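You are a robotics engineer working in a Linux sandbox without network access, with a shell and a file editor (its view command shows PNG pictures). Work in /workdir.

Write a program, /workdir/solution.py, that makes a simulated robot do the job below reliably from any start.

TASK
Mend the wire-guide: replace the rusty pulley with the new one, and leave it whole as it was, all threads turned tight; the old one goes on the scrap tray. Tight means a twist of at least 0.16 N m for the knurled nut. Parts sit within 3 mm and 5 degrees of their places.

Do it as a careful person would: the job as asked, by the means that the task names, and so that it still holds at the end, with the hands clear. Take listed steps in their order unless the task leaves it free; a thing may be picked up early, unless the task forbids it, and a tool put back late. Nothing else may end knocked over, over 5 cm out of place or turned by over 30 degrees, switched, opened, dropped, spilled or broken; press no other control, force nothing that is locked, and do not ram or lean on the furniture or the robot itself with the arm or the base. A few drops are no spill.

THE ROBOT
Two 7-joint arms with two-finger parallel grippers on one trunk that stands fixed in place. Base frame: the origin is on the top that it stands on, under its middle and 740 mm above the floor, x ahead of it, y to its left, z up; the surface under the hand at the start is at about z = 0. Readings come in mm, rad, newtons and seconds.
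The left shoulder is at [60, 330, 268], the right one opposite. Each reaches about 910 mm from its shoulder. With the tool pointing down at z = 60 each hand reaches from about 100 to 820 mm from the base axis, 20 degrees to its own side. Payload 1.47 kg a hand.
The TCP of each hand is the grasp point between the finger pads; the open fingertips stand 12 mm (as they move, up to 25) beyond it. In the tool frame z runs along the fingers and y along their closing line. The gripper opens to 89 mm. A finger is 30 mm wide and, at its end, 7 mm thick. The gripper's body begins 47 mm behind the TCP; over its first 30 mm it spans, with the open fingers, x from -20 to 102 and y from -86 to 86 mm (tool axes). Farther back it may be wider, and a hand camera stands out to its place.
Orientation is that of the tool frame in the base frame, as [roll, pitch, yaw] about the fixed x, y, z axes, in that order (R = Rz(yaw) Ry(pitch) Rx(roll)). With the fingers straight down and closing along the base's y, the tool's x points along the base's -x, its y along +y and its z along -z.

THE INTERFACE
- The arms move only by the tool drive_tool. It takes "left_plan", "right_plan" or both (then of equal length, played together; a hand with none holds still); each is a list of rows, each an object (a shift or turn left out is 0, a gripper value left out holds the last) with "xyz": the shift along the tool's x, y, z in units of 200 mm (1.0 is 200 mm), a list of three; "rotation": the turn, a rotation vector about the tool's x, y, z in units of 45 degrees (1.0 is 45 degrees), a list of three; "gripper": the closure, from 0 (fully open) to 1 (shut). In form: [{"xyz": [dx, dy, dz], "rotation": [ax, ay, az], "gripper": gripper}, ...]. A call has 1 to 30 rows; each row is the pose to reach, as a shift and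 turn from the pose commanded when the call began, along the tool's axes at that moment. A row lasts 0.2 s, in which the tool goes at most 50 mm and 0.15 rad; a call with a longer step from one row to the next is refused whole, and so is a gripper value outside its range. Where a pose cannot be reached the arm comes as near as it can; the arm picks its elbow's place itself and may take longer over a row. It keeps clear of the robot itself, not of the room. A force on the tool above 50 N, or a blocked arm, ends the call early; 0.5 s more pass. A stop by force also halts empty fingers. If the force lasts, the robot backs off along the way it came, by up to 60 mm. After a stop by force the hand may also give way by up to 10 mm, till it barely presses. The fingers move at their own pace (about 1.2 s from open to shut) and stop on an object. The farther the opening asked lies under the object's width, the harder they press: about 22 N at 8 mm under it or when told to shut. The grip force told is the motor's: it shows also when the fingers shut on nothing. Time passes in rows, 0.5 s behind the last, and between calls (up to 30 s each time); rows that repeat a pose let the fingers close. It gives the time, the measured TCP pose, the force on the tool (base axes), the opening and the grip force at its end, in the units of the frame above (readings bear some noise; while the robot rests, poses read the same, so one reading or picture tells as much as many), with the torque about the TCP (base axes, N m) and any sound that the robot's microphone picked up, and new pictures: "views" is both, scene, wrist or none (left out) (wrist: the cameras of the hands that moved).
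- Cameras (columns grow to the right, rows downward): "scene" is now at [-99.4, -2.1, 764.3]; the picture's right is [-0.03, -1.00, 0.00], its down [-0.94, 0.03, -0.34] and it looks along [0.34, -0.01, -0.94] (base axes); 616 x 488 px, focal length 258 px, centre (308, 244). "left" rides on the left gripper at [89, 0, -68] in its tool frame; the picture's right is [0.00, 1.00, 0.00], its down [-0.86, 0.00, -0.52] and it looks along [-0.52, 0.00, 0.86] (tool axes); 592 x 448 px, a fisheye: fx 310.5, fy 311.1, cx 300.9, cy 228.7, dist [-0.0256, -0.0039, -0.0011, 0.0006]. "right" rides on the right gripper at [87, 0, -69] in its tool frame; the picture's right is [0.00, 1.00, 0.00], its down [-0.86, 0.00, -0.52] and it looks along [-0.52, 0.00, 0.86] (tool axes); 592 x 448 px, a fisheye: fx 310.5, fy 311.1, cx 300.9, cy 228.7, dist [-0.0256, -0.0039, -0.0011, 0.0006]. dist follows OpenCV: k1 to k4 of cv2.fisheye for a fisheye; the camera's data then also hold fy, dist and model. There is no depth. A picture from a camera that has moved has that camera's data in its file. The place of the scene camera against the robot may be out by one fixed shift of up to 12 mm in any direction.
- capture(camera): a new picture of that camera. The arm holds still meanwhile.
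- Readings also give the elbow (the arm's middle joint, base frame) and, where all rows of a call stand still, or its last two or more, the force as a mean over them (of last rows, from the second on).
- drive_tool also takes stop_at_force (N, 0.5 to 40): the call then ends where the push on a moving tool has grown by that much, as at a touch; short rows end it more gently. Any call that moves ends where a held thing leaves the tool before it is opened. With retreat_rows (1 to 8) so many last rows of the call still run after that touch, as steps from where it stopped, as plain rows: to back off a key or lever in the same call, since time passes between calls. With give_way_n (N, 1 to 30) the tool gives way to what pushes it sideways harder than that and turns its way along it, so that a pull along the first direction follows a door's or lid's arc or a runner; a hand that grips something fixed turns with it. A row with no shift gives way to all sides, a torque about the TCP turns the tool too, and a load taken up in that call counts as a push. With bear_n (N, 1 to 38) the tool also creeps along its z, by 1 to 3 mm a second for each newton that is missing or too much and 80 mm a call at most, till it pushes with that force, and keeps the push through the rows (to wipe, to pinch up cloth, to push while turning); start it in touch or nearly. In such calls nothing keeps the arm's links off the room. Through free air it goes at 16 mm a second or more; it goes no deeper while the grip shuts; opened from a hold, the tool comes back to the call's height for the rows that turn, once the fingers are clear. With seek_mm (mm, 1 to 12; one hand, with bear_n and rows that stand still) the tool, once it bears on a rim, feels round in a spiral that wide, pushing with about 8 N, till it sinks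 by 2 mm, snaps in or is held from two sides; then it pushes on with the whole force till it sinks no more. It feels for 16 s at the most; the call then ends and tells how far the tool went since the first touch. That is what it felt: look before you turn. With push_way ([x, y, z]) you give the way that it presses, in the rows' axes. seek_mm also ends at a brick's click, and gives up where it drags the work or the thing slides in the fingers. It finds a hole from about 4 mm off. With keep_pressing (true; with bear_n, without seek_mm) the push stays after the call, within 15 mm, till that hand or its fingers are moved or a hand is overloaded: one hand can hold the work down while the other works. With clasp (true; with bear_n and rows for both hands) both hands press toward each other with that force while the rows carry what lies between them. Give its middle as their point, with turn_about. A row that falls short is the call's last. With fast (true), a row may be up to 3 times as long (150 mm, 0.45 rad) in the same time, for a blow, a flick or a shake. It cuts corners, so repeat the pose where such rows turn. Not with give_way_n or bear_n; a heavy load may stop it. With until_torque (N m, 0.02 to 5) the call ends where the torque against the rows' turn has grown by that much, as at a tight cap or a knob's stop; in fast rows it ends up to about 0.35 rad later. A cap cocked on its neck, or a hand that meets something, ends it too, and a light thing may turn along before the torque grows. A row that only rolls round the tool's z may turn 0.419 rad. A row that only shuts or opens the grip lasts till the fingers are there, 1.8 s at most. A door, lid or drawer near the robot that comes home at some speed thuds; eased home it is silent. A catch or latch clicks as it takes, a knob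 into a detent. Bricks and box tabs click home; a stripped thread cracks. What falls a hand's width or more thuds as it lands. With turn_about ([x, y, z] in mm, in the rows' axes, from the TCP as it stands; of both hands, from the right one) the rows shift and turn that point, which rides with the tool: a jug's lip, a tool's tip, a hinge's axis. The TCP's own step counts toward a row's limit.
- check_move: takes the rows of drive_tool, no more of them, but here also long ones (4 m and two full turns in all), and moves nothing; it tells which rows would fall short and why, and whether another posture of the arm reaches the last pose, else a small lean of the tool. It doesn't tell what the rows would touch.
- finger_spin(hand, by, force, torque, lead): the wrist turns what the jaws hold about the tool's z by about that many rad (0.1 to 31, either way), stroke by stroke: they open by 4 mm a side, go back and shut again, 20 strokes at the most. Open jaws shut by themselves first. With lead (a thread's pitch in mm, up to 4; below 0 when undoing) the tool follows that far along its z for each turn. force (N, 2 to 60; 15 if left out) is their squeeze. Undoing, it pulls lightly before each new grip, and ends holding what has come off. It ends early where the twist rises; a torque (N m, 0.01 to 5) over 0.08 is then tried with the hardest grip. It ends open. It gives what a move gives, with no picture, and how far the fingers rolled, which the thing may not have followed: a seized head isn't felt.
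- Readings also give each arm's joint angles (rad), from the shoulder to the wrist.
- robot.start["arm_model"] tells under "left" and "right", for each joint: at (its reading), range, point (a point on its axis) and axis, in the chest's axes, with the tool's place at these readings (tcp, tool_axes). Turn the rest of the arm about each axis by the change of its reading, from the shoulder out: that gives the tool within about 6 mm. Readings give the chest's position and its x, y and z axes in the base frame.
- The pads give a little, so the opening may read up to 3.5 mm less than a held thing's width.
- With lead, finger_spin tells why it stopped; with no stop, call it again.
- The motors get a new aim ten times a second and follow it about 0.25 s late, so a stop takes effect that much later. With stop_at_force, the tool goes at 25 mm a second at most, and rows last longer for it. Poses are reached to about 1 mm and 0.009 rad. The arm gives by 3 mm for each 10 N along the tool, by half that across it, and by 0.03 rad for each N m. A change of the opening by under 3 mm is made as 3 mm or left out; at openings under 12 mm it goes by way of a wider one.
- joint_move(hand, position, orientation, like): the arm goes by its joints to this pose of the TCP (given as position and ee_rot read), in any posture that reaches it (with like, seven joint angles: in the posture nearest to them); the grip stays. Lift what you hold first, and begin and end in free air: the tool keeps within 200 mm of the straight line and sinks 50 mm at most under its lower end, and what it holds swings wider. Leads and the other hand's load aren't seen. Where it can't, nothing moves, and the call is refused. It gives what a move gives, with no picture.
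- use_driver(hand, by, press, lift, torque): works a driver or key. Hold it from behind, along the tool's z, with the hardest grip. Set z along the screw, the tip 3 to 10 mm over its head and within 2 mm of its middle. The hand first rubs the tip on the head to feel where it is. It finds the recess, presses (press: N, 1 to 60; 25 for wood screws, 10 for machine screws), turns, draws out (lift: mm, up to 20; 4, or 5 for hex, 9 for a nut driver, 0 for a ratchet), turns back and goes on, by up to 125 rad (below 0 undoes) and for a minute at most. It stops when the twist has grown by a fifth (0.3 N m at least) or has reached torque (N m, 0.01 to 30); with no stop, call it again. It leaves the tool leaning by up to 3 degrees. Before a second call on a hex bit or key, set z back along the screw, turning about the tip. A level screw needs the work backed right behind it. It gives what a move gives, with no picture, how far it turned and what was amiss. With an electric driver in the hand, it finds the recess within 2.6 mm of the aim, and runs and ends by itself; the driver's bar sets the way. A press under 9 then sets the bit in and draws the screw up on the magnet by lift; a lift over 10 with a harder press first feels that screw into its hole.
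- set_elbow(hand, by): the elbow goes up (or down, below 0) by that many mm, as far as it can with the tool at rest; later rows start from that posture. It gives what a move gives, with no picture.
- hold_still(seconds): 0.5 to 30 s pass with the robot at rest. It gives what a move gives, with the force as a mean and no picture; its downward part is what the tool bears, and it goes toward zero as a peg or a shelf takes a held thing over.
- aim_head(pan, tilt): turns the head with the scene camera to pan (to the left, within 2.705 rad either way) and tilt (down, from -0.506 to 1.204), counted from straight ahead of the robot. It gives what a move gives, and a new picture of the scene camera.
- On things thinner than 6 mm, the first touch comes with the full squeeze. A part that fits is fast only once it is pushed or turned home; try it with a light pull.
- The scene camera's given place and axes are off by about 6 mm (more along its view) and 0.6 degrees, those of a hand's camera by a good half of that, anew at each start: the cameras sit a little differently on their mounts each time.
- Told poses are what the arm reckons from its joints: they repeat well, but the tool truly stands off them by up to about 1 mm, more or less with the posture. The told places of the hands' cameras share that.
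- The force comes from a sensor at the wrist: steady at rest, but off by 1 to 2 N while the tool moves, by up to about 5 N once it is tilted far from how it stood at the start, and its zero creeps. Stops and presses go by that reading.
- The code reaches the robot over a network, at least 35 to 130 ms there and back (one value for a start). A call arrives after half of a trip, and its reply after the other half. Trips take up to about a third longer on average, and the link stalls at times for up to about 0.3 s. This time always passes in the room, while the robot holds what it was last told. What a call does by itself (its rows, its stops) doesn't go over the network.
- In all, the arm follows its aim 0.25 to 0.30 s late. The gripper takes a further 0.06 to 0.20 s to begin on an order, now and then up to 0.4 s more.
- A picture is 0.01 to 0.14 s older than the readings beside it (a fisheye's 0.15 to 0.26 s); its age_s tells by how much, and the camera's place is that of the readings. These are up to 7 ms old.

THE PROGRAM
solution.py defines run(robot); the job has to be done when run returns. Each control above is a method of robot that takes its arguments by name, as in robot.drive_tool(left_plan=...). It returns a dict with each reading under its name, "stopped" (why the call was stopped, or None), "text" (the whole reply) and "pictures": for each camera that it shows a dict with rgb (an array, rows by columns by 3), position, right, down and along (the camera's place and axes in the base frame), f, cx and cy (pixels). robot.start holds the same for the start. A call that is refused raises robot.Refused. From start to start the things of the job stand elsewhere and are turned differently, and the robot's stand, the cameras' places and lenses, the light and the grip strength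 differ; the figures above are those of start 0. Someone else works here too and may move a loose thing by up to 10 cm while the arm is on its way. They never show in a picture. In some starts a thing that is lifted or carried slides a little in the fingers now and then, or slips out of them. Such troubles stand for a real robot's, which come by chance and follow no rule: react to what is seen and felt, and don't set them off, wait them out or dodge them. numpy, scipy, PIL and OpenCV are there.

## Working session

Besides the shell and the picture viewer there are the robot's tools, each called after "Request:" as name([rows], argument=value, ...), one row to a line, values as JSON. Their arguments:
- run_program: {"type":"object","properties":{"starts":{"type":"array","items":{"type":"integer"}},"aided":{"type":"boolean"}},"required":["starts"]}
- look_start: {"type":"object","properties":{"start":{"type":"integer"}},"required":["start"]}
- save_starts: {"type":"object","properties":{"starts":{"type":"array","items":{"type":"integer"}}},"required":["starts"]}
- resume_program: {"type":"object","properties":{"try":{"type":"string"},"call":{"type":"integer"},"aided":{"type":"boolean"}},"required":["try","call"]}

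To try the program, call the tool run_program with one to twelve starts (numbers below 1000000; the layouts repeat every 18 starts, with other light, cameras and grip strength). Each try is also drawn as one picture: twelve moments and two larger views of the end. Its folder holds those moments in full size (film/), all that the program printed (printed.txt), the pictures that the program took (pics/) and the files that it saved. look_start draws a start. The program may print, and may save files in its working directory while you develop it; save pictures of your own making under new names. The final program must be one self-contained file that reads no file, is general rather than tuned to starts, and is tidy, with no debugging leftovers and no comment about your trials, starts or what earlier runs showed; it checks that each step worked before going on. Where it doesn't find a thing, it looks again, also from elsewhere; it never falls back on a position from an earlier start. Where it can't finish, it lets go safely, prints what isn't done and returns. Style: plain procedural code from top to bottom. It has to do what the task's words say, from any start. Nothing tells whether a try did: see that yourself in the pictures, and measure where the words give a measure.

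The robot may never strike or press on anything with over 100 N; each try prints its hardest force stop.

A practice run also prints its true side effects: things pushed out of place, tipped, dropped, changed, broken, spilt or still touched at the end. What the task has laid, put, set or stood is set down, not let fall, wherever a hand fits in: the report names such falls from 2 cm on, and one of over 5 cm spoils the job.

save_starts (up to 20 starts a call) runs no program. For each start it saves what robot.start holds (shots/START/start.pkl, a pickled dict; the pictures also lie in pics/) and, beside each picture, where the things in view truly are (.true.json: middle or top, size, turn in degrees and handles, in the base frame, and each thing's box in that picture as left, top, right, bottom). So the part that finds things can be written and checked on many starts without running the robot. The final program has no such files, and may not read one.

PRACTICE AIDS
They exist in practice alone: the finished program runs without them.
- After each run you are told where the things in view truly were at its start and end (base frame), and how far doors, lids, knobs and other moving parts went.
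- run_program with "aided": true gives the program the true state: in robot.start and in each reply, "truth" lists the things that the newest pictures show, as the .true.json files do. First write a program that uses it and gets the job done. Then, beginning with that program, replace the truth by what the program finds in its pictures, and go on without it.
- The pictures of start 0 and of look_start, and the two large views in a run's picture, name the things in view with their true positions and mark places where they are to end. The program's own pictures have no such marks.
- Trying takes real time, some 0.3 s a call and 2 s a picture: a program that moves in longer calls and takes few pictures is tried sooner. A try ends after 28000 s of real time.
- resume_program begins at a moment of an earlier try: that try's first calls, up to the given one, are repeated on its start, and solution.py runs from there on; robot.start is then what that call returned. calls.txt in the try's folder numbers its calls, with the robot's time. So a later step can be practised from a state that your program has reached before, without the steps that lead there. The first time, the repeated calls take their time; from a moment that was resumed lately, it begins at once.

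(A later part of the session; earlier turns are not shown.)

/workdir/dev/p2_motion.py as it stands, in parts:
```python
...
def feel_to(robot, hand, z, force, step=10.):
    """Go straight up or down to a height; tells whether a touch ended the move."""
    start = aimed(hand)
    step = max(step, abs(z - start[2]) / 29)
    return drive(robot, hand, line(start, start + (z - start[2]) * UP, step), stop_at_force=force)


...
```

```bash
    state['held'], state['lean'] = part, round(aimed(hand)[4], 2)
    lift = AXLE_TOP + 6 - place[3] if fitted else 12
    if feel_to(robot, hand, aimed(hand)[2] + lift, 20):
        raise Trouble(f'the {part} is caught')
    return hand


def release(robot, hand, foot):
    """Open the jaws round the part, which now stands at that height, and go up."""
    part, state['held'] = state['held'], None
    state['at'][part] = np.r_[held_place(hand)[:3], foot]
    pose = aimed(hand)
    follow(robot, hand, [pose, *line(pose, pose + 55 * UP, 20)], PARTS[part]['width'] + 12)


def set_down(robot, hand, goal, foot):
    """Lower the held part till it touches, and let go if that is at the right height."""
    follow(robot, hand, line(aimed(hand), goal + 32 * UP))
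    if not feel_to(robot, hand, goal[2] + 5, 4):
        feel_to(robot, hand, goal[2] - 8, 3, 1.5)
    if -6 < measured(hand)[2] - goal[2] < 6:
        release(robot, hand, foot)
        return True
    feel_to(robot, hand, goal[2] + 45, 20)
    return False


def free_spots(hands):
    """Places on the bare bench within easy reach of these hands, the handiest first."""
    free = state['bare'] & (np.maximum(room_heights(), state['robot']) == 0)
    room = cv2.distanceTransform(free.astype(np.uint8), cv2.DIST_L2, 5) * MAP_CELL
    cost = gap(MAP, state['guide']) - 4 * np.minimum(room, 65) + 2 * np.maximum(170 - MAP[..., 0], 0)
    cost[room < 42] = np.inf
    for hand in hands:
        cost[abs(gap(MAP, FOOT[hand]) - 455) > 185] = np.inf
    spots = []
    while len(spots) < 8 and cost.min() < np.inf:
        spots.append(MAP[np.unravel_index(cost.argmin(), cost.shape)])
        cost[gap(MAP, spots[-1]) < 40] = np.inf
    return spots


def lay_aside(robot, hand, taker):
    """Put the held part on the bench where the taker's hand can get it from straight above."""
    part = state['held']
    opening = PARTS[part]['width'] + 16
    yaws = np.arange(24) * np.pi / 12
    for spot in free_spots({hand, taker}):
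        place = np.r_[spot, 0, 0]
        poses = np.array([carrying_pose(place, yaw, state['lean']) for yaw in yaws])
        later = pose_costs(taker, grasp_poses(part, place, yaws + state['grip'][2], [0]),
                           opening, None)
        costs = pose_costs(hand, poses, opening, None) + (later if part == 'bridge' else later.min())
        _, goal = hover(robot, zip(costs, [hand] * len(costs), poses), opening, 45)
        if goal is not None:
            if set_down(robot, hand, goal, 0):
                locate(robot, hand, part)
                return
            state['bare'] &= gap(MAP, spot) > 30
    raise Trouble(f'there is no free place for the {part}')


def see_grip(robot, hand):
    """Look at how the held part sits in the fingers; tells whether it is still as it was taken."""
    part, place = state['held'], held_place(hand)
    top = place[3] + PARTS[part]['height']
    score, seen = find_part(look(robot, hand), part, place, top, 12, place[2])
    if score < 0.35 or gap(seen, place) > 3:
        return False
    note_grip(hand, np.r_[seen[:2], seen[2] if part == 'bridge' else place[2], place[3]])
    return True


def bring_to_axle(robot, part):
    """Leave the working hand upright over the axle, with the part sitting well in it."""
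    worker, opening = state['worker'], PARTS[part]['width'] + 12
    seat = state['bridge seat'] if part == 'bridge' else np.r_[state['guide'], PARTS[part]['seat']]
    for _ in range(5):
        hand = pick(robot, part, worker)
        if hand == worker and state['lean'] == 0 and abs(state['grip'][2]) < 1:
            yaw = stroke_ends(hand)[1] if part == 'nut' else state['bridge seat'][2]
            goal = carrying_pose(seat, yaw, 0)
            if not hover(robot, [(0, hand, goal)], opening, AXLE_TOP + 20 - seat[3])[0]:
                raise Trouble(f'there is no clear way to the axle for the {part}')
            if see_grip(robot, hand):
                return hand, unwound(hand, carrying_pose(seat, yaw - state['grip'][2], 0))
        lay_aside(robot, hand, worker)
    raise Trouble(f'the {part} does not sit well in the fingers')


def slide_on(robot, hand, goal, short):
    """Lower the held part over the axle, feeling for its hole, till it is that near its seat."""
    part = state['held']
    above = goal + (AXLE_TOP + 4 - PARTS[part]['seat']) * UP
    follow(robot, hand, line(aimed(hand), above, 8))
    follow(robot, hand, [above + (above - measured(hand)) * [0.7, 0.7, 0, 0.7, 0] - UP])
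    for _ in range(4):
        touched = feel_to(robot, hand, goal[2] - 4, 4, 2.)
        if measured(hand)[2] > goal[2] + short:
            drive(robot, hand, [aimed(hand)] * 3, bear_n=8, seek_mm=4)
        if touched and -3.5 < measured(hand)[2] - goal[2] < short:
            return
    raise Trouble(f'the {part} does not go down on the axle')


# ---------------------------------------------------------------- turning the nut

def stroke_ends(hand):
    """The lower and the higher yaw of the widest clear stroke, of half a turn at most."""
    place = np.r_[state['guide'], PARTS['nut']['seat']]
    bearing = arm_posture(hand, grasp_poses('nut', place, [0], [0])[0])[0]
    yaws = bearing + np.arange(-8, 9) * 0.2617
    costs = pose_costs(hand, grasp_poses('nut', place, yaws, [0]), 44, 'axle')
    for span in (12, 10, 8, 6, 4):
        totals = [costs[first:first + span + 1].sum() for first in range(len(yaws) - span)]
        if min(totals) < np.inf:
            return yaws[np.argmin(totals)], yaws[np.argmin(totals) + span]
    raise Trouble('there is no room to turn the nut')


def nut_pose(yaw):
    return grasp_poses('nut', state['at']['nut'], [yaw], [0])[0]


def regrip(robot, hand, yaw):
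    """Open the jaws a little, roll round the nut to that yaw and shut them again."""
    width, start = PARTS['nut']['width'], nut_pose(aimed(hand)[3])
    poses = [start, start, *line(start, nut_pose(yaw), turn=0.4), nut_pose(yaw)]
    if drive(robot, hand, poses, {1: width + 9, -1: width - 15}):
        raise Trouble('the hand was stopped on its way round the nut')
    if abs(reading(hand, 'gripper_width') - width) > 4:
        raise Trouble('the fingers missed the nut')


def turn_nut(robot, hand, yaw, step, **options):
    """Roll the nut to that yaw, following its thread; tells whether the move was stopped."""
    start, place, seat = aimed(hand), state['at']['nut'], PARTS['nut']['seat']
    end = start + (yaw - start[3]) * np.array([0, 0, PITCH / (2 * np.pi), 1, 0])
    stopped = drive(robot, hand, line(start, end, turn=step), **options)
    place[3] += (aimed(hand)[3] - start[3]) * PITCH / (2 * np.pi)
    place[3] = np.clip(place[3], seat, seat + THREAD_LENGTH)
    return stopped


def nut_holds(robot, hand):
    """Pull lightly at the gripped nut; tells whether its thread holds it."""
    before = reading(hand, 'force')[2]
    drive(robot, hand, [aimed(hand) + 2.5 * UP] * 3)
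    return reading(hand, 'force')[2] < min(before, state['no load']) - 2


def unscrew(robot, hand):
    """Turn the nut, stroke by stroke, till it is free; ends holding it."""
    low, high = stroke_ends(hand)
    state['no load'] = reading(hand, 'force')[2]
    for _ in range(int(1.6 * THREAD_LENGTH / PITCH * 2 * np.pi / (high - low))):
        regrip(robot, hand, low)
        turn_nut(robot, hand, high, 0.4)
        if not nut_holds(robot, hand):
            return
    raise Trouble('the nut does not come off')


def run_down(robot, hand):
    """Turn the nut down its thread till it meets the bridge, slowly over the last turn."""
    low, high = stroke_ends(hand)
    for _ in range(int(1.6 * THREAD_LENGTH / PITCH * 2 * np.pi / (high - low))):
        to_go = state['at']['nut'][3] - PARTS['nut']['seat']
        if turn_nut(robot, hand, low, 0.4 if to_go > 1.2 * PITCH else 0.11, until_torque=0.09):
            return
        regrip(robot, hand, high)
    raise Trouble('the nut does not come down on the bridge')


def tighten(robot, hand, no_torque):
    """Turn on in small steps till the wrist feels a good margin over the twist that is asked."""
    low, high = stroke_ends(hand)
    most = reading(hand, 'moment')[2] - no_torque
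    for _ in range(30):
        if most > 1.5 * TIGHT:
            break
        if aimed(hand)[3] < low:
            regrip(robot, hand, high)
        turn_nut(robot, hand, aimed(hand)[3] - 0.04, 0.1)
        most = max(most, reading(hand, 'moment')[2] - no_torque)
    if most < 1.15 * TIGHT:
        raise Trouble(f'the nut took only {most:.2f} N m')
    return most


# ---------------------------------------------------------------- the steps of the job

def measure_axle(robot):
    hand, before = state['worker'], state['guide'][:2].copy()
    calibrate(robot, hand, 'nut')
    for place in (state['guide'], state['at']['bridge'], state['at']['rusty pulley']):
        place[:2] += state['at']['nut'][:2] - before


def fetch_new_pulley(robot):
    """Move the new pulley into the open if the working hand cannot take it from above."""
    part, worker = 'new pulley', state['worker']
    poses = grasp_poses(part, state['at'][part], leans=[0])
    if pose_costs(worker, poses, PARTS[part]['width'] + 16, part).min() > 2:
        lay_aside(robot, pick(robot, part, worker), worker)


def take_off(robot, part):
    lay_aside(robot, pick(robot, part, state['worker']), state['worker'])


def tray_choices(hand, pose_at):
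    """The (cost, hand, pose) of ways to hold the rusty pulley over the middle of the tray."""
    place = np.r_[state['tray'], 3]
    poses = np.array([pose_at(place, yaw, lean) for yaw in place[2] + np.arange(24) * np.pi / 12
                      for lean in (0, -0.15, -0.3, -0.45, 0.2)])
    return list(zip(pose_costs(hand, poses, 54, None), [hand] * len(poses), poses))


def scrap_rusty_pulley(robot):
    part = 'rusty pulley'

    def pose_at(place, yaw, lean):
        return carrying_pose(place, yaw, lean) + np.r_[
            -19 * np.sin(lean - state['lean']) * heading(yaw), 18 * abs(lean - state['lean']), 0, 0]

    hand = pick(robot, part, state['worker'])
    for _ in range(6):
        _, goal = hover(robot, tray_choices(hand, pose_at), 54, 110)
        if goal is None:
            lay_aside(robot, hand, OTHER[hand])
            hand = pick(robot, part, OTHER[hand])
            continue
        last = state['tray']
        score, tray = find_tray([look(robot, hand)], last, 130)
        if score < 0.4:
            raise Trouble('the tray is not to be seen')
        state['tray'] = tray
        if gap(tray, last) < 12 and set_down(robot, hand, goal + np.r_[(tray - last)[:2], 0, 0, 0], 3):
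            locate(robot, hand, part)
            if gap(state['at'][part], tray) < 40:
                return
            break
    raise Trouble('the rusty pulley is not on the tray')


def put_on(robot, part):
    hand, goal = bring_to_axle(robot, part)
    slide_on(robot, hand, goal, 1.5)
    release(robot, hand, PARTS[part]['seat'])
    check_seated(robot, hand, part)


def screw_on_nut(robot):
    hand, goal = bring_to_axle(robot, 'nut')
    no_torque = reading(hand, 'moment')[2]
    slide_on(robot, hand, goal, THREAD_LENGTH + 1.5)
    state['at']['nut'] = np.r_[state['guide'], PARTS['nut']['seat'] + THREAD_LENGTH]
    state['held'] = None
    drive(robot, hand, [np.r_[goal[:2], aimed(hand)[2] - 0.5, goal[3:]]])
    run_down(robot, hand)
    state['twist'] = tighten(robot, hand, no_torque)
    state['held'] = 'nut'
    release(robot, hand, PARTS['nut']['seat'])
    check_seated(robot, hand, 'nut')


def check_seated(robot, hand, part):
    """Seen at a slant, a part shows at its place only if it is also down on its seat."""
    seat = state['bridge seat'] if part == 'bridge' else state['guide']
    locate(robot, hand, part)
    if not on_axle(part) or gap(state['at'][part], seat) > 2:
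        raise Trouble(f'the {part} is not on its seat')


def let_go(robot):
    """After trouble: put down what is held, open the jaws and back off upwards."""
    hand = state['active']
    if not hand:
        return
    try:
        if state['held']:
            if feel_to(robot, hand, aimed(hand)[2] + 45, 25):
                release(robot, hand, held_place(hand)[3])
            else:
                lay_aside(robot, hand, state['worker'])
        elif aimed(hand)[2] < 150:
            set_jaws(robot, hand, reading(hand, 'gripper_width') + 10)
            feel_to(robot, hand, aimed(hand)[2] + 45, 25)
    except (Trouble, robot.Refused) as trouble:
        print(f'While letting go: {trouble}')


def run(robot):
    state.clear()
    state.update(reply=robot.start, aim={}, mount={}, at={}, held=None, active=None, leaflet=None,
                 robot=robot_heights())
    steps = [('find the things', survey),
             ('measure the axle', measure_axle),
             ('lay the new pulley ready', fetch_new_pulley),
             ('take the nut off', take_off, 'nut'),
             ('take the bridge off', take_off, 'bridge'),
             ('put the rusty pulley on the tray', scrap_rusty_pulley),
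             ('put the new pulley on', put_on, 'new pulley'),
             ('put the bridge back', put_on, 'bridge'),
             ('screw the nut on tight', screw_on_nut)]
    failures = 0
    while steps and failures < 5:
        name, step, *arguments = steps[0]
        try:
            step(robot, *arguments)
            steps, failures = steps[1:], 0
        except (Trouble, robot.Refused) as trouble:
            print(f'Could not {name}: {trouble}')
            failures += 1
            let_go(robot)
    try:
        if state['active']:
            rise(robot, state['active'])
    except (Trouble, robot.Refused) as trouble:
        print(f'Could not raise the hand: {trouble}')
    if steps:
        print('Not done: ' + '; '.join(step[0] for step in steps))
    else:
        print(f'The wire-guide is mended; the nut was turned to {state["twist"]:.2f} N m.')
EOF
cat > dev/p9_debug.py <<'EOF'


# ======== development logging (not part of the final program)
import time as _time, traceback as _tb, pickle as _pk
np.set_printoptions(precision=2, suppress=True, linewidth=250)
_log = []
def _w(*a):
    with open('log.txt', 'a') as f: f.write(' '.join(str(x) for x in a) + '\n')
class _R:
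    def __init__(s, r): s.r = r; s.start = r.start; s.Refused = r.Refused; s.n = 0; s.t = 0; s.elbow = 999; s.fmax = 0
    def __getattr__(s, name):
        def call(**kw):
            try: r = getattr(s.r, name)(**kw)
            except s.Refused as e:
                _w('  REFUSED', name, str(e)[:300]); raise
            s.n += 1
            hand = kw.get('hand') or kw.get('camera') or ('left' if 'left_plan' in kw else 'right' if 'right_plan' in kw else None)
            if name == 'check_move':
                if 'short' in r['text']: _w(f'  #{s.n} check', r['text'][:230])
            elif name == 'capture':
                _w(f'  #{s.n} capture', hand, [(t['name'][:8], t['centre'], t['yaw'], t['tilt']) for t in r.get('truth', []) if 'pulley' in t['name'] or 'nut' in t['name'] or 'tray' in t['name']])
            elif hand:
                s.t = r['t']; s.elbow = min(s.elbow, r[hand + '_elbow'][2]); s.fmax = max(s.fmax, np.linalg.norm(r[hand + '_force']))
                opts = {k: v for k, v in kw.items() if k not in ('hand', 'position', 'orientation', 'like') and 'plan' not in k}
                ex = [f'{k}={str(v)[:150]}' for k, v in r.items() if not k.startswith(('left_', 'right_', 'chest', 'head')) and k not in ('t', 'text', 'stopped', 'pictures', 'truth')]
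                _w(f'  #{s.n} {r["t"]}', name[:5], hand[0], len(kw.get(hand + '_plan', [])), opts or '', r[hand + '_position'], r[hand + '_ee_rot'][1:], 'F', r[hand + '_force'], 'M', r[hand + '_moment'][2], 'w', r[hand + '_gripper_width'], r[hand + '_finger_force'], 'J', np.round(r[hand + '_joint angles'], 1)[::2], (r['stopped'] or '')[:200], *ex)
            return r
        return call
def _trace(name, show_result=False):
    f = globals()[name]
    def g(*a, **k):
        args = [x for x in a if isinstance(x, (str, float, int)) or (isinstance(x, np.ndarray) and x.size < 7)]
        if not show_result: _w(name, *args)
        try: r = f(*a, **k)
        except Trouble as e:
            _w('TROUBLE in', name, e); raise
        if show_result: _w('   ', name, *args, '->', r)
        if name == 'calibrate': _w('    mount', state['mount'][a[1]] * [1, 1, 1, 57, 57, 57], state['at'][a[2]])
        if name == 'survey':
            _w('    survey', state['worker'], state['guide'], state['tray'], state['leaflet'], state['at']['new pulley'])
            im = np.dstack([np.clip(np.maximum(room_heights(), state['robot']) * 2 + 60 * (room_heights() > 0), 0, 255), state['bare'] * 120, state['clutter'] * 3]).astype(np.uint8)
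            cv2.imwrite('map.png', im.transpose(1, 0, 2)[::-1, ::-1]); _pk.dump({k: v for k, v in state.items() if k != 'reply'}, open('state.pkl', 'wb'))
        return r
    globals()[name] = g
for _n in 'survey measure_axle fetch_new_pulley take_off scrap_rusty_pulley put_on screw_on_nut calibrate pick lay_aside slide_on unscrew run_down let_go locate'.split(): _trace(_n)
for _n in 'find_part find_tray find_leaflet find_guide see_grip tighten'.split(): _trace(_n, True)
_run = run
def run(robot):
    r = _R(robot); t0 = _time.process_time()
    try: _run(r)
    except Exception:
        _w(_tb.format_exc()); print(_tb.format_exc()[-600:])
    print(f'calls {r.n} t {r.t} cpu {_time.process_time() - t0:.0f} elbow {r.elbow} fmax {r.fmax:.0f}')
EOF
cat > dev/build.sh <<'EOF'
#!/bin/sh
# build.sh [final]
cd /workdir
cat dev/p0_head.py dev/p1_vision.py dev/p2_motion.py dev/p3_job.py > solution.py
[ "$1" = final ] || cat dev/p9_debug.py >> solution.py
python3 -c "import solution" && wc -l solution.py
EOF
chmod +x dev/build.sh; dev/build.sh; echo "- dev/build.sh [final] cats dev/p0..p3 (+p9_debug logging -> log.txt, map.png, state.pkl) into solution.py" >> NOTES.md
```

```text
1162 solution.py
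```

Request:
run_program(starts=[0], aided=true)

```text
start 0: the program ran to its end; ended at 534 s after 328 calls; force stops 0; side effects: none; picture: runs/012_start0/film.png
truly, at the start (base frame, mm): new pulley middle [74.0, 225.0, 7.0], turned 178.0 degrees; pulley bridge middle [170.0, 44.0, 77.0], turned -90.0 degrees; knurled nut middle [170.0, 70.0, 92.0], turned -90.0 degrees; rusty pulley middle [170.0, 70.0, 65.0], turned -90.0 degrees; scrap tray middle [203.0, -198.0, 14.0], turned -145.0 degrees; leaflet middle [474.0, 82.0, 133.0], turned -86.0 degrees; guide wheel carton middle [545.0, 500.0, 25.0], turned -82.0 degrees
truly, at the end (base frame, mm): pulley spacer middle [170.0, 70.0, 52.0], turned -90.0 degrees; new pulley middle [170.0, 70.0, 65.0], turned -135.0 degrees; pulley bridge middle [170.0, 44.0, 77.0], turned -90.0 degrees; knurled nut middle [170.0, 70.0, 92.0], turned -82.0 degrees; rusty pulley middle [202.0, -198.0, 11.0], turned -127.0 degrees; scrap tray middle [203.0, -198.0, 14.0], turned -145.0 degrees; leaflet middle [474.0, 82.0, 133.0], turned -86.0 degrees
Could not screw the nut on tight: the right arm did not get where it was sent
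The wire-guide is mended; the nut was turned to 0.26 N m.
calls 328 t 534.2 cpu 14 elbow 489.1 fmax 16
```

```bash
cd /workdir && ls runs/012_start0; f=runs/012_start0/log.txt; wc -l $f; grep -v '^  #' $f | cut -c1-170 | sed -n '30,200p'
```

```text
calls.txt
film
film.png
log.txt
map.png
pics
printed.txt
solution.py
state.pkl
382 runs/012_start0/log.txt
    find_guide -> (0.5572862029075623, array([174.38,  69.73,  -1.61]))
    find_tray 650 -> (0.7491225600242615, array([ 205.  , -198.  ,    0.66]))
    find_part new pulley [108.65 615.7    0.  ] 14.0 400 -> (0.03426745533943176, array([510.6, 516.5,   0. ]))
    find_part new pulley [345.94 357.83   0.  ] 14.0 400 -> (0.5078097581863403, array([ 81.79, 223.68,   0.  ]))
    find_part new pulley [227.11  97.07   0.  ] 14.0 400 -> (0.5845462679862976, array([ 76.41, 219.07,   0.  ]))
    find_part new pulley [ 107.81 -610.65    0.  ] 14.0 400 -> (0.36304154992103577, array([ 126.26, -821.9 ,    0.  ]))
    find_part new pulley [ 344.19 -357.73    0.  ] 14.0 400 -> (0.2369278371334076, array([ 653.19, -403.43,    0.  ]))
    find_part new pulley [226.81 -96.02   0.  ] 14.0 400 -> (0.6147066354751587, array([ 79.96, 223.98,   0.  ]))
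    survey right [174.38  69.73  -1.61] [ 205.   -198.      0.66] [380.    66.     0.09] [ 79.96 223.98   0.     0.  ]
measure_axle
calibrate right nut
    find_part nut [174.38  69.73  -1.61  82.  ] 101.0 25 -> (0.9248492121696472, array([173.38,  70.43,   0.  ]))
    find_part nut [173.38  70.43  -1.61  82.  ] 101.0 25 -> (0.7950757741928101, array([170.23,  66.28,   0.  ]))
    find_part nut [169.67  69.89  -1.61  82.  ] 101.0 25 -> (0.8531264662742615, array([169.82,  73.59,   0.  ]))
    find_part nut [169.97  69.97  -1.61  82.  ] 101.0 25 -> (0.7825064659118652, array([173.67,  70.27,   0.  ]))
    mount [-3.49  0.94  0.55 -0.06  0.05  0.09] [169.98  69.99  -1.61  82.  ]
fetch_new_pulley
pick new pulley right
locate left new pulley
    find_part new pulley [ 79.96 223.98   0.     0.  ] 14.0 20 0.0 -> (0.43354320526123047, array([ 71.11, 212.08,   0.  ]))
calibrate left new pulley
    find_part new pulley [ 71.11 212.08   0.     0.  ] 14.0 25 -> (0.6956993341445923, array([ 70.56, 215.48,   0.  ]))
    find_part new pulley [ 70.56 215.48   0.     0.  ] 14.0 25 -> (0.41124558448791504, array([ 62.56, 217.78,   0.  ]))
    find_part new pulley [ 74.18 224.77   0.     0.  ] 14.0 25 -> (0.400854229927063, array([ 64.63, 215.37,   0.  ]))
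    find_part new pulley [ 74.17 224.74   0.     0.  ] 14.0 25 -> (0.45140886306762695, array([ 70.42, 211.74,   0.  ]))
    mount [-4.36  5.83  2.44 -0.15  0.04  0.12] [ 74.38 224.34   0.     0.  ]
locate left new pulley
    find_part new pulley [ 74.38 224.34   0.     0.  ] 14.0 20 0.0 -> (0.5780413746833801, array([ 74.83, 223.64,   0.  ]))
lay_aside left right
locate left new pulley
    find_part new pulley [283.92  68.39  -1.31   0.  ] 14.0 20 -1.3107963267948968 -> (0.6064349412918091, array([284.22,  68.69,   0.  ]))
take_off nut
pick nut right
locate right nut
    find_part nut [169.98  69.99  -1.61  82.  ] 101.0 20 -1.606592653589793 -> (0.9121649861335754, array([169.83,  70.29,   0.  ]))
unscrew right
lay_aside right right
locate right nut
    find_part nut [225.85 178.71   1.32   0.  ] 19.0 20 1.3156648056123925 -> (0.8945562243461609, array([226.3 , 180.41,   0.  ]))
take_off bridge
pick bridge right
locate right bridge
    find_part bridge [169.05  44.    -1.61  72.  ] 82.0 20 -1.606592653589793 -> (0.7122687101364136, array([169.75,  44.55,  -1.57]))
lay_aside right right
locate right bridge
    find_part bridge [283.33 -15.87   1.05   0.  ] 10.0 20 1.048 -> (0.7438764572143555, array([283.03, -16.17,   1.04]))
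scrap_rusty_pulley
pick rusty pulley right
locate right rusty pulley
    find_part rusty pulley [169.98  69.99  -1.61  58.  ] 72.0 20 -1.606592653589793 -> (0.4380897283554077, array([170.28,  71.29,   0.  ]))
    find_tray [ 205.   -198.      0.66] 130 -> (0.9412271976470947, array([ 205. , -198. ,    0.6]))
locate right rusty pulley
    find_part rusty pulley [ 208.52 -193.2     0.67    3.  ] 17.0 20 0.6662006122008506 -> (0.5483474731445312, array([ 202.67, -197.5 ,    0.  ]))
put_on new pulley
pick new pulley right
locate right new pulley
    find_part new pulley [284.22  68.69   0.     0.  ] 14.0 20 0.0 -> (0.7723994851112366, array([283.52,  70.14,   0.  ]))
    find_part new pulley [168.7   70.68   1.57 115.7 ] 129.7 12 1.5711975511965977 -> (0.4982316195964813, array([169.  ,  70.68,   0.  ]))
    see_grip right -> True
slide_on right [169.68  70.31  84.7    1.57   0.  ] 1.5
locate right new pulley
    find_part new pulley [169.7   71.08   1.57  58.  ] 72.0 20 1.566197551196598 -> (0.5843446254730225, array([169.7 ,  71.08,   0.  ]))
put_on bridge
pick bridge right
locate right bridge
    find_part bridge [283.03 -16.17   1.04   0.  ] 10.0 20 1.0430000000000001 -> (0.7468112707138062, array([283.43, -16.47,   1.04]))
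    find_part bridge [169.6   44.15   1.58 114.3 ] 124.3 12 1.5760000000000003 -> (0.5174793004989624, array([170.5 ,  44.4 ,   1.58]))
    see_grip right -> True
slide_on right [168.84  43.96  98.7    1.56   0.  ] 1.5
locate right bridge
    find_part bridge [170.7   44.4    1.58  72.  ] 82.0 20 1.5770000000000002 -> (0.645359992980957, array([169.85,  44.35,   1.57]))
screw_on_nut
pick nut right
TROUBLE in pick the right arm did not get where it was sent
TROUBLE in screw_on_nut the right arm did not get where it was sent
let_go
screw_on_nut
pick nut right
locate right nut
    find_part nut [226.3  180.41   0.     0.  ] 19.0 20 0.0 -> (0.9045398235321045, array([226.3 , 180.41,   0.  ]))
    find_part nut [169.71  68.26   2.87 113.9 ] 132.89999999999998 12 2.873996938995748 -> (0.6940919160842896, array([169.41,  68.71,   0.  ]))
    see_grip right -> True
slide_on right [170.87  69.37 109.7    2.87   0.  ] 9.2
run_down right
    tighten right 0.01 -> 0.26
locate right nut
    find_part nut [170.27  69.32  -0.13  82.  ] 101.0 20 -0.12700306100425274 -> (0.7859663963317871, array([170.27,  70.17,   0.  ]))
```

View /workdir/runs/012_start0/film.png

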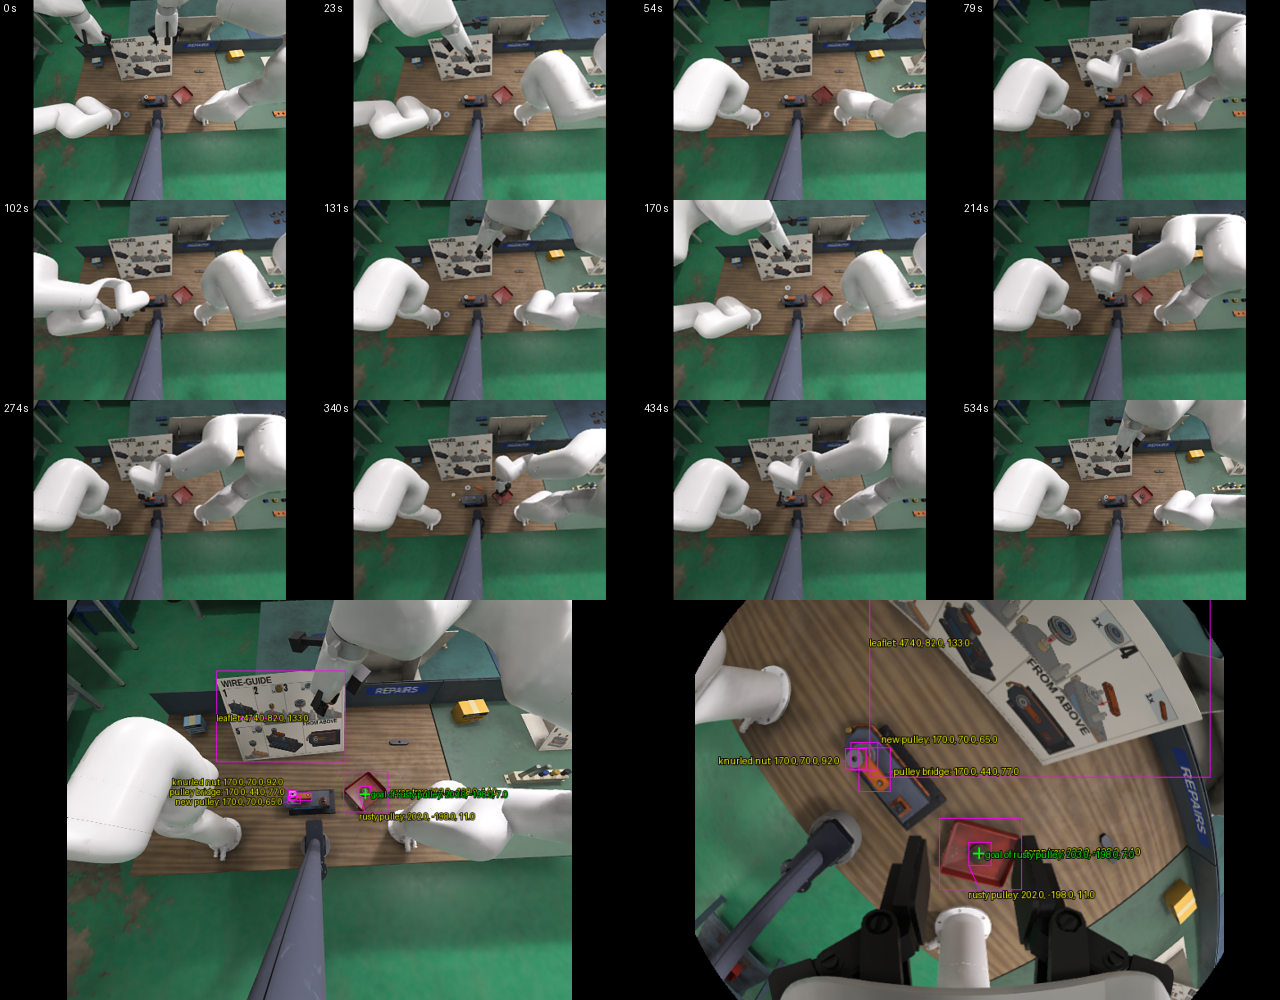

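```bash
cd /workdir && f=runs/012_start0/log.txt; sh='s/stopped in row//; s/the force on the tool changed by as much as was asked.*/FORCE/; s/stop_at_force/saf/; s/drive //'; grep -B4 -m1 'TROUBLE' $f | sed "$sh" | cut -c1-260; echo; grep -A40 '^unscrew' $f | sed "$sh" | cut -c1-170 | sed -n '1,7p;36,41p'; grep -A7 '^slide_on' $f | sed "$sh" | cut -c1-220; grep -B12 'tighten right' $f | sed "$sh" | cut -c1-200; grep check $f | cut -c1-250
```

```text
    find_part bridge [170.7   44.4    1.58  72.  ] 82.0 20 1.5770000000000002 -> (0.645359992980957, array([169.85,  44.35,   1.57]))
screw_on_nut
pick nut right
  #277 417.6 r 7  [217.7, 177.5, 80.2] [0.019, 1.309] F [0.2, 0.4, 0.2] M 0.01 w 43.6 0.1 J [ 0.8  0.5 -0.3  0.2]  right joints allow a turn about the tool's z of=[3.142, -3.665]
TROUBLE in pick the right arm did not get where it was sent

unscrew right
  #153 191.2 r 7  [168.8, 70.3, 110.0] [-0.002, -0.265] F [-0.1, -0.6, 0.8] M -0.01 w 26.8 22.1 J [ 1.   0.3 -0.   1.6]  right joints allow a turn about the tool's z of=[
  #154 193.4 r 8  [171.1, 69.5, 110.4] [0.002, 2.867] F [3.8, -2.2, 0.5] M -0.01 w 27.1 21.6 J [ 0.9  0.4 -0.  -1.6]  right joints allow a turn about the tool's z of=[4.5
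  #155 194.6 r 3  [171.1, 69.5, 110.4] [0.002, 2.867] F [4.8, 1.2, -6.0] M -0.02 w 26.8 22.3 J [ 0.9  0.4 -0.  -1.6]  right joints allow a turn about the tool's z of=[4.5
  #156 198.7 r 11  [169.5, 70.1, 110.5] [-0.002, -0.27] F [-0.1, -0.4, 0.3] M -0.02 w 26.8 22.2 J [ 0.9  0.4 -0.   1.6]  right joints allow a turn about the tool's z of=[
  #157 200.9 r 8  [170.5, 70.0, 110.9] [0.0, 2.869] F [1.7, -2.6, 1.2] M -0.01 w 26.8 21.8 J [ 0.9  0.4  0.  -1.6]  right joints allow a turn about the tool's z of=[4.538
  #158 202.1 r 3  [170.5, 69.9, 110.9] [0.0, 2.869] F [2.9, 0.9, -6.0] M -0.01 w 26.8 22.1 J [ 0.9  0.4  0.  -1.6]  right joints allow a turn about the tool's z of=[4.538
  #187 276.4 r 8  [171.6, 69.4, 117.0] [0.003, 2.864] F [4.9, -4.4, 1.2] M -0.02 w 27.1 21.7 J [ 0.7  0.6  0.  -1.6]  right joints allow a turn about the tool's z of=[4.5
  #188 277.6 r 3  [171.6, 69.4, 117.0] [0.002, 2.862] F [5.6, -2.7, -3.3] M -0.02 w 27.1 21.8 J [ 0.7  0.6  0.  -1.6]  right joints allow a turn about the tool's z of=[4.
  #189 281.4 r 11  [168.3, 70.3, 116.6] [-0.002, -0.272] F [-0.4, -2.5, 0.9] M -0.03 w 27.1 21.8 J [0.7 0.7 0.  1.6]  right joints allow a turn about the tool's z of=[1.3
  #190 283.7 r 8  [171.0, 69.9, 117.1] [0.007, 2.873] F [3.6, -3.3, 0.7] M 0.02 w 27.1 21.5 J [ 0.7  0.6  0.  -1.6]  right joints allow a turn about the tool's z of=[4.53
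  #191 284.9 r 3  [170.7, 70.1, 118.9] [0.007, 2.873] F [5.2, -1.7, -1.7] M 0.02 w 27.1 22.2 J [ 0.7  0.6  0.  -1.6]  right joints allow a turn about the tool's z of=[4.5
  #192 288.8 r 11  [168.7, 70.9, 116.9] [-0.003, -0.263] F [-0.5, -2.6, 0.6] M 0.0 w 26.8 22.0 J [0.7 0.7 0.  1.6]  right joints allow a turn about the tool's z of=[1.396
slide_on right [169.68  70.31  84.7    1.57   0.  ] 1.5
  #250 360.1 r 3  [169.1, 71.3, 126.4] [-0.002, 1.571] F [-0.4, 0.2, -0.2] M 0.01 w 40.8 22.0 J [ 0.7  0.6  0.  -0.3]  right joints allow a turn about the tool's z of=[3.316, -2.618]
  #251 361.0 r 1  [168.8, 70.0, 125.7] [-0.002, 1.569] F [-0.2, 0.0, -0.2] M 0.0 w 40.8 22.4 J [ 0.7  0.6  0.  -0.3]  right joints allow a turn about the tool's z of=[3.316, -2.618]
  #252 363.2 r 22 {'saf': 4} [169.7, 70.9, 112.7] [-0.002, 1.571] F [0.7, 1.7, -1.0] M 0.01 w 40.8 21.6 J [ 0.7  0.6  0.  -0.3]  8 (right hand): FORCE
  #253 373.4 r 3 {'bear_n': 8, 'seek_mm': 4} [169.4, 71.4, 84.3] [0.007, 1.566] F [0.3, -0.1, 0.8] M 0.01 w 40.4 21.5 J [ 0.7  0.6 -0.1 -0.2]  3 (right hand): it sank and bears again, or is held from two sides; the comma
  #254 374.9 r 4  [169.4, 71.7, 139.6] [0.005, 1.565] F [-0.6, -0.1, 0.7] M 0.01 w 54.0 0.1 J [ 0.7  0.6  0.  -0.3]  right joints allow a turn about the tool's z of=[3.316, -2.618]
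locate right new pulley
  #256 capture right [('pulley s', [170.0, 70.0, 52.0], -91.0, 0), ('new pull', [170.0, 70.0, 65.0], -135.0, 0), ('pulley b', [283.0, -16.0, 5.0], -120.0, 0), ('knurled ', [226.0, 180.0, 10.0], -180.0, 0), ('rusty pu', [
--
slide_on right [168.84  43.96  98.7    1.56   0.  ] 1.5
  #269 390.5 r 3  [169.1, 44.0, 125.1] [0.002, 1.56] F [0.0, -0.1, -0.5] M 0.02 w 22.1 22.1 J [ 0.7  0.6  0.1 -0.4]  right joints allow a turn about the tool's z of=[4.014, -2.618]
  #270 391.3 r 1  [169.1, 43.8, 124.7] [0.0, 1.56] F [-0.1, 0.0, -0.5] M 0.02 w 22.1 22.1 J [ 0.7  0.6  0.1 -0.4]  right joints allow a turn about the tool's z of=[4.014, -2.618]
  #271 394.4 r 15 {'saf': 4} [170.1, 43.9, 102.5] [0.0, 1.562] F [1.0, 0.7, -0.9] M 0.06 w 22.1 21.9 J [ 0.7  0.6  0.1 -0.3]  13 (right hand): FORCE
  #272 411.9 r 3 {'bear_n': 8, 'seek_mm': 4} [169.8, 43.8, 96.9] [-0.009, 1.567] F [15.1, 4.2, 4.4] M 0.27 w 22.1 22.1 J [ 0.7  0.6  0.1 -0.3]  right joints allow a turn about the tool's z of=[3.316, -2.618] the right to
  #273 413.7 r 4  [162.4, 40.7, 146.7] [0.0, 1.567] F [-0.8, 0.7, 0.3] M 0.01 w 34.4 0.0 J [ 0.7  0.6  0.2 -0.4]  right joints allow a turn about the tool's z of=[4.014, -2.618]
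locate right bridge
  #275 capture right [('pulley s', [170.0, 70.0, 52.0], -90.0, 0), ('new pull', [170.0, 70.0, 65.0], -135.0, 0), ('pulley b', [170.0, 44.0, 77.0], -90.0, 0), ('knurled ', [226.0, 180.0, 10.0], -180.0, 0), ('rusty pu', [2
--
slide_on right [170.87  69.37 109.7    2.87   0.  ] 9.2
  #292 436.1 r 3  [170.7, 68.0, 125.9] [0.002, 2.874] F [-0.3, 0.2, 0.0] M 0.01 w 26.8 21.9 J [ 0.5  0.8  0.  -1.6]  right joints allow a turn about the tool's z of=[5.411, -1.396]
  #293 436.9 r 1  [170.7, 68.9, 124.6] [0.002, 2.874] F [-0.7, 0.3, 0.1] M 0.01 w 26.8 22.1 J [ 0.5  0.8  0.  -1.6]  right joints allow a turn about the tool's z of=[5.411, -1.396]
  #294 438.6 r 10 {'saf': 4} [170.4, 69.8, 117.7] [0.002, 2.874] F [-0.4, 0.1, 1.2] M 0.02 w 26.8 22.3 J [ 0.5  0.8  0.  -1.6]  6 (right hand): FORCE
  #295 439.4 r 1  [170.4, 69.8, 117.7] [0.002, 2.874] F [-2.0, 2.8, 0.0] M -0.01 w 26.8 22.0 J [ 0.5  0.8  0.  -1.6]  right joints allow a turn about the tool's z of=[4.538, -1.396]
run_down right
  #296 442.5 r 8 {'until_torque': 0.09} [169.5, 69.8, 117.1] [0.0, -0.26] F [-3.4, 6.4, -1.8] M 0.04 w 26.8 21.8 J [0.5 0.8 0.  1.5]  right joints allow a turn about the tool's z of=[1.396, -4.538]
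  #297 446.7 r 11  [170.2, 69.7, 117.7] [-0.002, 2.878] F [0.5, 2.5, 0.2] M 0.01 w 26.8 22.0 J [ 0.6  0.7  0.  -1.6]  right joints allow a turn about the tool's z of=[4.538, -1.396]
  #312 496.4 r 8 {'until_torque': 0.09} [169.5, 70.0, 113.2] [0.002, -0.265] F [-1.9, 2.9, 2.8] M 0.05 w 26.8 21.7 J [0.6 0.7 0.  1.6]  right joints allow a turn about the tool's z of=[1.396, -4.538]
  #313 500.2 r 11  [170.5, 69.8, 112.6] [-0.004, 2.875] F [-0.1, 3.4, 0.4] M 0.0 w 26.8 21.8 J [ 0.6  0.7  0.  -1.6]  right joints allow a turn about the tool's z of=[4.538, -1.396]
  #314 502.9 r 8 {'until_torque': 0.09} [169.6, 70.1, 112.0] [0.0, -0.265] F [-1.8, 3.8, 0.6] M 0.03 w 26.8 21.9 J [0.6 0.7 0.  1.6]  right joints allow a turn about the tool's z of=[1.396, -4.538]
  #315 506.9 r 11  [170.1, 69.8, 111.7] [-0.003, 2.878] F [-0.3, 3.1, 0.4] M 0.03 w 26.8 22.2 J [ 0.6  0.7  0.  -1.6]  right joints allow a turn about the tool's z of=[4.538, -1.396]
  #316 513.3 r 29 {'until_torque': 0.09} [169.6, 70.0, 111.3] [-0.002, -0.267] F [0.1, 4.5, 0.5] M 0.04 w 26.8 21.7 J [0.6 0.7 0.  1.6]  right joints allow a turn about the tool's z of=[1.396, -4.538]
  #317 517.1 r 11  [170.4, 69.7, 111.7] [-0.003, 2.877] F [0.4, 3.1, 0.4] M 0.04 w 26.8 21.7 J [ 0.6  0.7  0.  -1.6]  right joints allow a turn about the tool's z of=[4.538, -1.396]
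  #318 523.2 r 29 {'until_torque': 0.09} [169.3, 69.7, 111.2] [0.0, 0.054] F [-0.1, 2.0, 0.9] M -0.12 w 26.8 22.1 J [0.6 0.7 0.  1.2]  28 (right hand): the torque grew by the amount asked; the command
  #319 524.3 r 1  [169.3, 69.7, 111.2] [0.0, 0.028] F [0.2, 0.9, 0.8] M 0.19 w 26.8 22.2 J [0.6 0.7 0.  1.3]  right joints allow a turn about the tool's z of=[1.745, -4.189]
  #320 525.1 r 1  [169.3, 69.7, 111.2] [0.0, -0.014] F [0.2, 0.4, 0.9] M 0.18 w 26.8 21.8 J [0.6 0.7 0.  1.3]  right joints allow a turn about the tool's z of=[1.571, -4.363]
  #321 525.9 r 1  [169.3, 69.8, 111.2] [-0.002, -0.054] F [-0.3, 0.2, 0.6] M 0.22 w 26.8 21.8 J [0.6 0.7 0.  1.4]  right joints allow a turn about the tool's z of=[1.571, -4.363]
  #322 526.7 r 1  [169.3, 69.8, 111.2] [-0.001, -0.091] F [-0.1, 0.4, 0.9] M 0.25 w 26.8 21.4 J [0.6 0.7 0.  1.4]  right joints allow a turn about the tool's z of=[1.571, -4.363]
  #323 527.5 r 1  [169.3, 69.8, 111.1] [-0.002, -0.127] F [0.2, 0.1, 0.9] M 0.27 w 26.8 22.0 J [0.6 0.7 0.  1.4]  right joints allow a turn about the tool's z of=[1.571, -4.363]
    tighten right 0.01 -> 0.26
  #49 check right hand would fall short: row 11, 12, 13, 14, 15, 16, 17, 18, 19, 20, 21, 22 (row 11: the arm would meet the other arm; short by 10.0 mm and 0.122 rad; no clear posture reaches the last pose from here; it does with the tool tur
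  #50 check right hand would fall short: row 11, 12, 13, 14, 15, 16, 17, 18, 19, 20, 21, 22 (row 11: the arm would meet the other arm; short by 10.0 mm and 0.122 rad; no clear posture reaches the last pose from here; it does with the tool tur
  #51 check right hand would fall short: row 11, 12, 13, 14, 15, 16, 17, 18, 19, 20, 21, 22, 23 (row 11: the arm would meet the other arm; short by 6.0 mm and 0.07 rad; no clear posture reaches the last pose from here; it does with the tool t
  #52 check right hand would fall short: row 11, 12, 13, 14, 15, 16, 17, 18, 19, 20, 21, 22 (row 11: the arm would meet the other arm; short by 10.0 mm and 0.105 rad; no clear posture reaches the last pose from here; it does with the tool tur
  #53 check right hand would fall short: row 11, 12, 13, 14, 15, 16, 17, 18, 19, 20, 21, 22 (row 11: the arm would meet the other arm; short by 8.0 mm and 0.087 rad; no clear posture reaches the last pose from here; it does with the tool turn
  #54 check right hand would fall short: row 11, 12, 13, 14, 15, 16, 17, 18, 19, 20, 21, 22, 23 (row 11: the arm would meet the other arm; short by 6.0 mm and 0.07 rad; no clear posture reaches the last pose from here; it does with the tool t
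  #55 check right hand would fall short: row 5, 6, 7, 8, 9 (row 5: the arm would meet the other arm; short by 20.0 mm and 0.052 rad; no clear posture reaches the last pose from here; it does with the tool turned by [0.175, 0.175, 0.052] rad a
  #56 check right hand would fall short: row 5, 6, 7, 8, 9 (row 5: the arm would meet the other arm; short by 28.0 mm and 0.087 rad; no clear posture reaches the last pose from here; it does with the tool turned by [0.175, 0.175, 0.052] rad a
  #57 check right hand would fall short: row 6, 7, 8, 9, 10 (row 6: the arm would meet the other arm; short by 26.0 mm and 0.07 rad; no clear posture reaches the last pose from here; it does with the tool turned by [0.175, 0.175, 0.052] rad a
  #58 check right hand would fall short: row 9, 10, 11, 12, 13, 14, 15, 16, 17, 18, 19 (row 9: the arm would meet the other arm; short by 10.0 mm and 0.105 rad; another posture of the arm reaches the last pose)
  #59 check right hand would fall short: row 9, 10, 11, 12, 13, 14, 15, 16, 17, 18, 19 (row 9: the arm would meet the other arm; short by 7.0 mm and 0.07 rad; another posture of the arm reaches the last pose)
  #60 check right hand would fall short: row 9, 10, 11, 12, 13, 14, 15, 16, 17, 18, 19, 20 (row 9: the arm would meet the other arm; short by 7.0 mm and 0.07 rad; another posture of the arm reaches the last pose)
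  #61 check right hand would fall short: row 13, 14, 15, 16, 17, 18, 19, 20, 21, 22, 23, 24, 25, 26, 27, 28 (row 13: the arm would meet the other arm; short by 7.0 mm and 0.105 rad; no clear posture reaches the last pose from here; it does wi
  #62 check right hand would fall short: row 7, 8, 9, 10, 11, 12, 13, 14, 15 (row 7: the arm would meet the other arm; short by 7.0 mm and 0.105 rad; no clear posture reaches the last pose from here; it does with the tool turned by [0.175, 0.
  #63 check right hand would fall short: row 7, 8, 9, 10, 11, 12, 13, 14, 15, 16 (row 7: the arm would meet the other arm; short by 11.0 mm and 0.157 rad; no clear posture reaches the last pose from here; it does with the tool turned by [0.17
  #64 check right hand would fall short: row 9, 10, 11, 12, 13, 14, 15, 16, 17, 18 (row 9: the arm would meet the other arm; short by 15.0 mm and 0.14 rad; no clear posture reaches the last pose from here)
  #65 check right hand would fall short: row 9, 10, 11, 12, 13, 14, 15, 16, 17, 18 (row 9: the arm would meet the other arm; short by 11.0 mm and 0.105 rad; no clear posture reaches the last pose from here)
  #66 check right hand would fall short: row 9, 10, 11, 12, 13, 14, 15, 16, 17, 18, 19 (row 9: the arm would meet the other arm; short by 12.0 mm and 0.105 rad; no clear posture reaches the last pose from here)
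  #67 check right hand would fall short: row 11, 12, 13, 14, 15, 16, 17, 18, 19, 20, 21, 22, 23, 24, 25, 26, 27, 28 (row 11: the arm would meet the other arm; short by 3.0 mm and 0.052 rad; no clear posture reaches the last pose from here; it
  #68 check right hand would fall short: row 11, 12, 13, 14, 15, 16, 17, 18, 19, 20, 21, 22, 23, 24, 25, 26, 27, 28 (row 11: the arm would meet the other arm; short by 4.0 mm and 0.052 rad; no clear posture reaches the last pose from here; it
  #69 check right hand would fall short: row 7, 8, 9, 10, 11, 12, 13, 14, 15 (row 7: the arm would meet the other arm; short by 16.0 mm and 0.244 rad; no clear posture reaches the last pose from here; it does with the tool turned by [0.175, 0
  #70 check right hand would fall short: row 13, 14, 15, 16, 17, 18 (row 13: the arm would meet the other arm; short by 6.0 mm and 0.052 rad; no clear posture reaches the last pose from here)
  #71 check right hand would fall short: row 13, 14, 15, 16, 17, 18 (row 13: the arm would meet the other arm; short by 4.0 mm and 0.035 rad; no clear posture reaches the last pose from here)
  #72 check right hand would fall short: row 14, 15, 16, 17, 18, 19 (row 14: the arm would meet the other arm; short by 10.0 mm and 0.105 rad; no clear posture reaches the last pose from here)
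  #105 check right hand would fall short: row 10, 11, 12, 13, 14, 15, 16, 17, 18, 19, 20, 21, 22, 23, 24 (row 10: the arm would meet the other arm; short by 5.0 mm and 0.035 rad; no clear posture reaches the last pose from here; it does with t
  #106 check right hand would fall short: row 11, 12, 13, 14, 15, 16, 17, 18, 19, 20, 21, 22, 23, 24 (row 11: the arm would meet the other arm; short by 14.0 mm and 0.07 rad; no clear posture reaches the last pose from here; it does with the t
  #107 check right hand would fall short: row 11, 12, 13, 14, 15, 16, 17, 18, 19, 20, 21, 22, 23, 24, 25 (row 11: the arm would meet the other arm; short by 13.0 mm and 0.07 rad; no clear posture reaches the last pose from here; it does with t
  #108 check right hand would fall short: row 12, 13, 14, 15, 16, 17, 18, 19, 20, 21, 22, 23, 24, 25 (row 12: the arm would meet the other arm; short by 11.0 mm and 0.052 rad; no clear posture reaches the last pose from here; it does with the 
  #109 check right hand would fall short: row 7, 8, 9, 10, 11, 12, 13, 14, 15, 16, 17, 18 (row 7: the arm would meet the other arm; short by 6.0 mm and 0.052 rad; no clear posture reaches the last pose from here; it does with the tool turned b
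  #110 check right hand would fall short: row 8, 9, 10, 11, 12, 13, 14, 15, 16, 17, 18 (row 8: the arm would meet the other arm; short by 16.0 mm and 0.14 rad; no clear posture reaches the last pose from here; it does with the tool turned by [
  #111 check right hand would fall short: row 10, 11, 12, 13, 14, 15, 16, 17, 18, 19, 20, 21, 22 (row 10: the arm would meet the other arm; short by 29.0 mm and 0.14 rad; no clear posture reaches the last pose from here; it does with the tool 
  #112 check right hand would fall short: row 10, 11, 12, 13, 14, 15, 16, 17, 18, 19, 20, 21, 22 (row 10: the arm would meet the other arm; short by 4.0 mm and 0.017 rad; no clear posture reaches the last pose from here; it does with the tool 
  #113 check right hand would fall short: row 7, 8, 9, 10, 11, 12, 13, 14, 15, 16, 17, 18 (row 7: the arm would meet the other arm; short by 12.0 mm and 0.105 rad; no clear posture reaches the last pose from here; it does with the tool turned 
  #114 check right hand would fall short: row 8, 9, 10, 11, 12, 13, 14, 15, 16, 17, 18 (row 8: the arm would meet the other arm; short by 22.0 mm and 0.192 rad; no clear posture reaches the last pose from here; it does with the tool turned by 
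  #115 check right hand would fall short: row 13, 14, 15, 16, 17, 18, 19, 20, 21, 22, 23, 24, 25, 26, 27, 28 (row 13: the arm would meet the other arm; short by 16.0 mm and 0.087 rad; no clear posture reaches the last pose from here)
  #116 check right hand would fall short: row 14, 15, 16, 17, 18, 19, 20, 21, 22, 23, 24, 25, 26, 27, 28 (row 14: the arm would meet the other arm; short by 5.0 mm and 0.035 rad; no clear posture reaches the last pose from here)
  #117 check right hand would fall short: row 9, 10, 11, 12, 13, 14, 15, 16, 17, 18, 19, 20, 21 (row 9: the arm would meet the other arm; short by 10.0 mm and 0.035 rad; no clear posture reaches the last pose from here)
  #118 check right hand would fall short: row 10, 11, 12, 13, 14, 15, 16, 17, 18, 19, 20, 21 (row 10: the arm would meet the other arm; short by 24.0 mm and 0.087 rad; no clear posture reaches the last pose from here)
```

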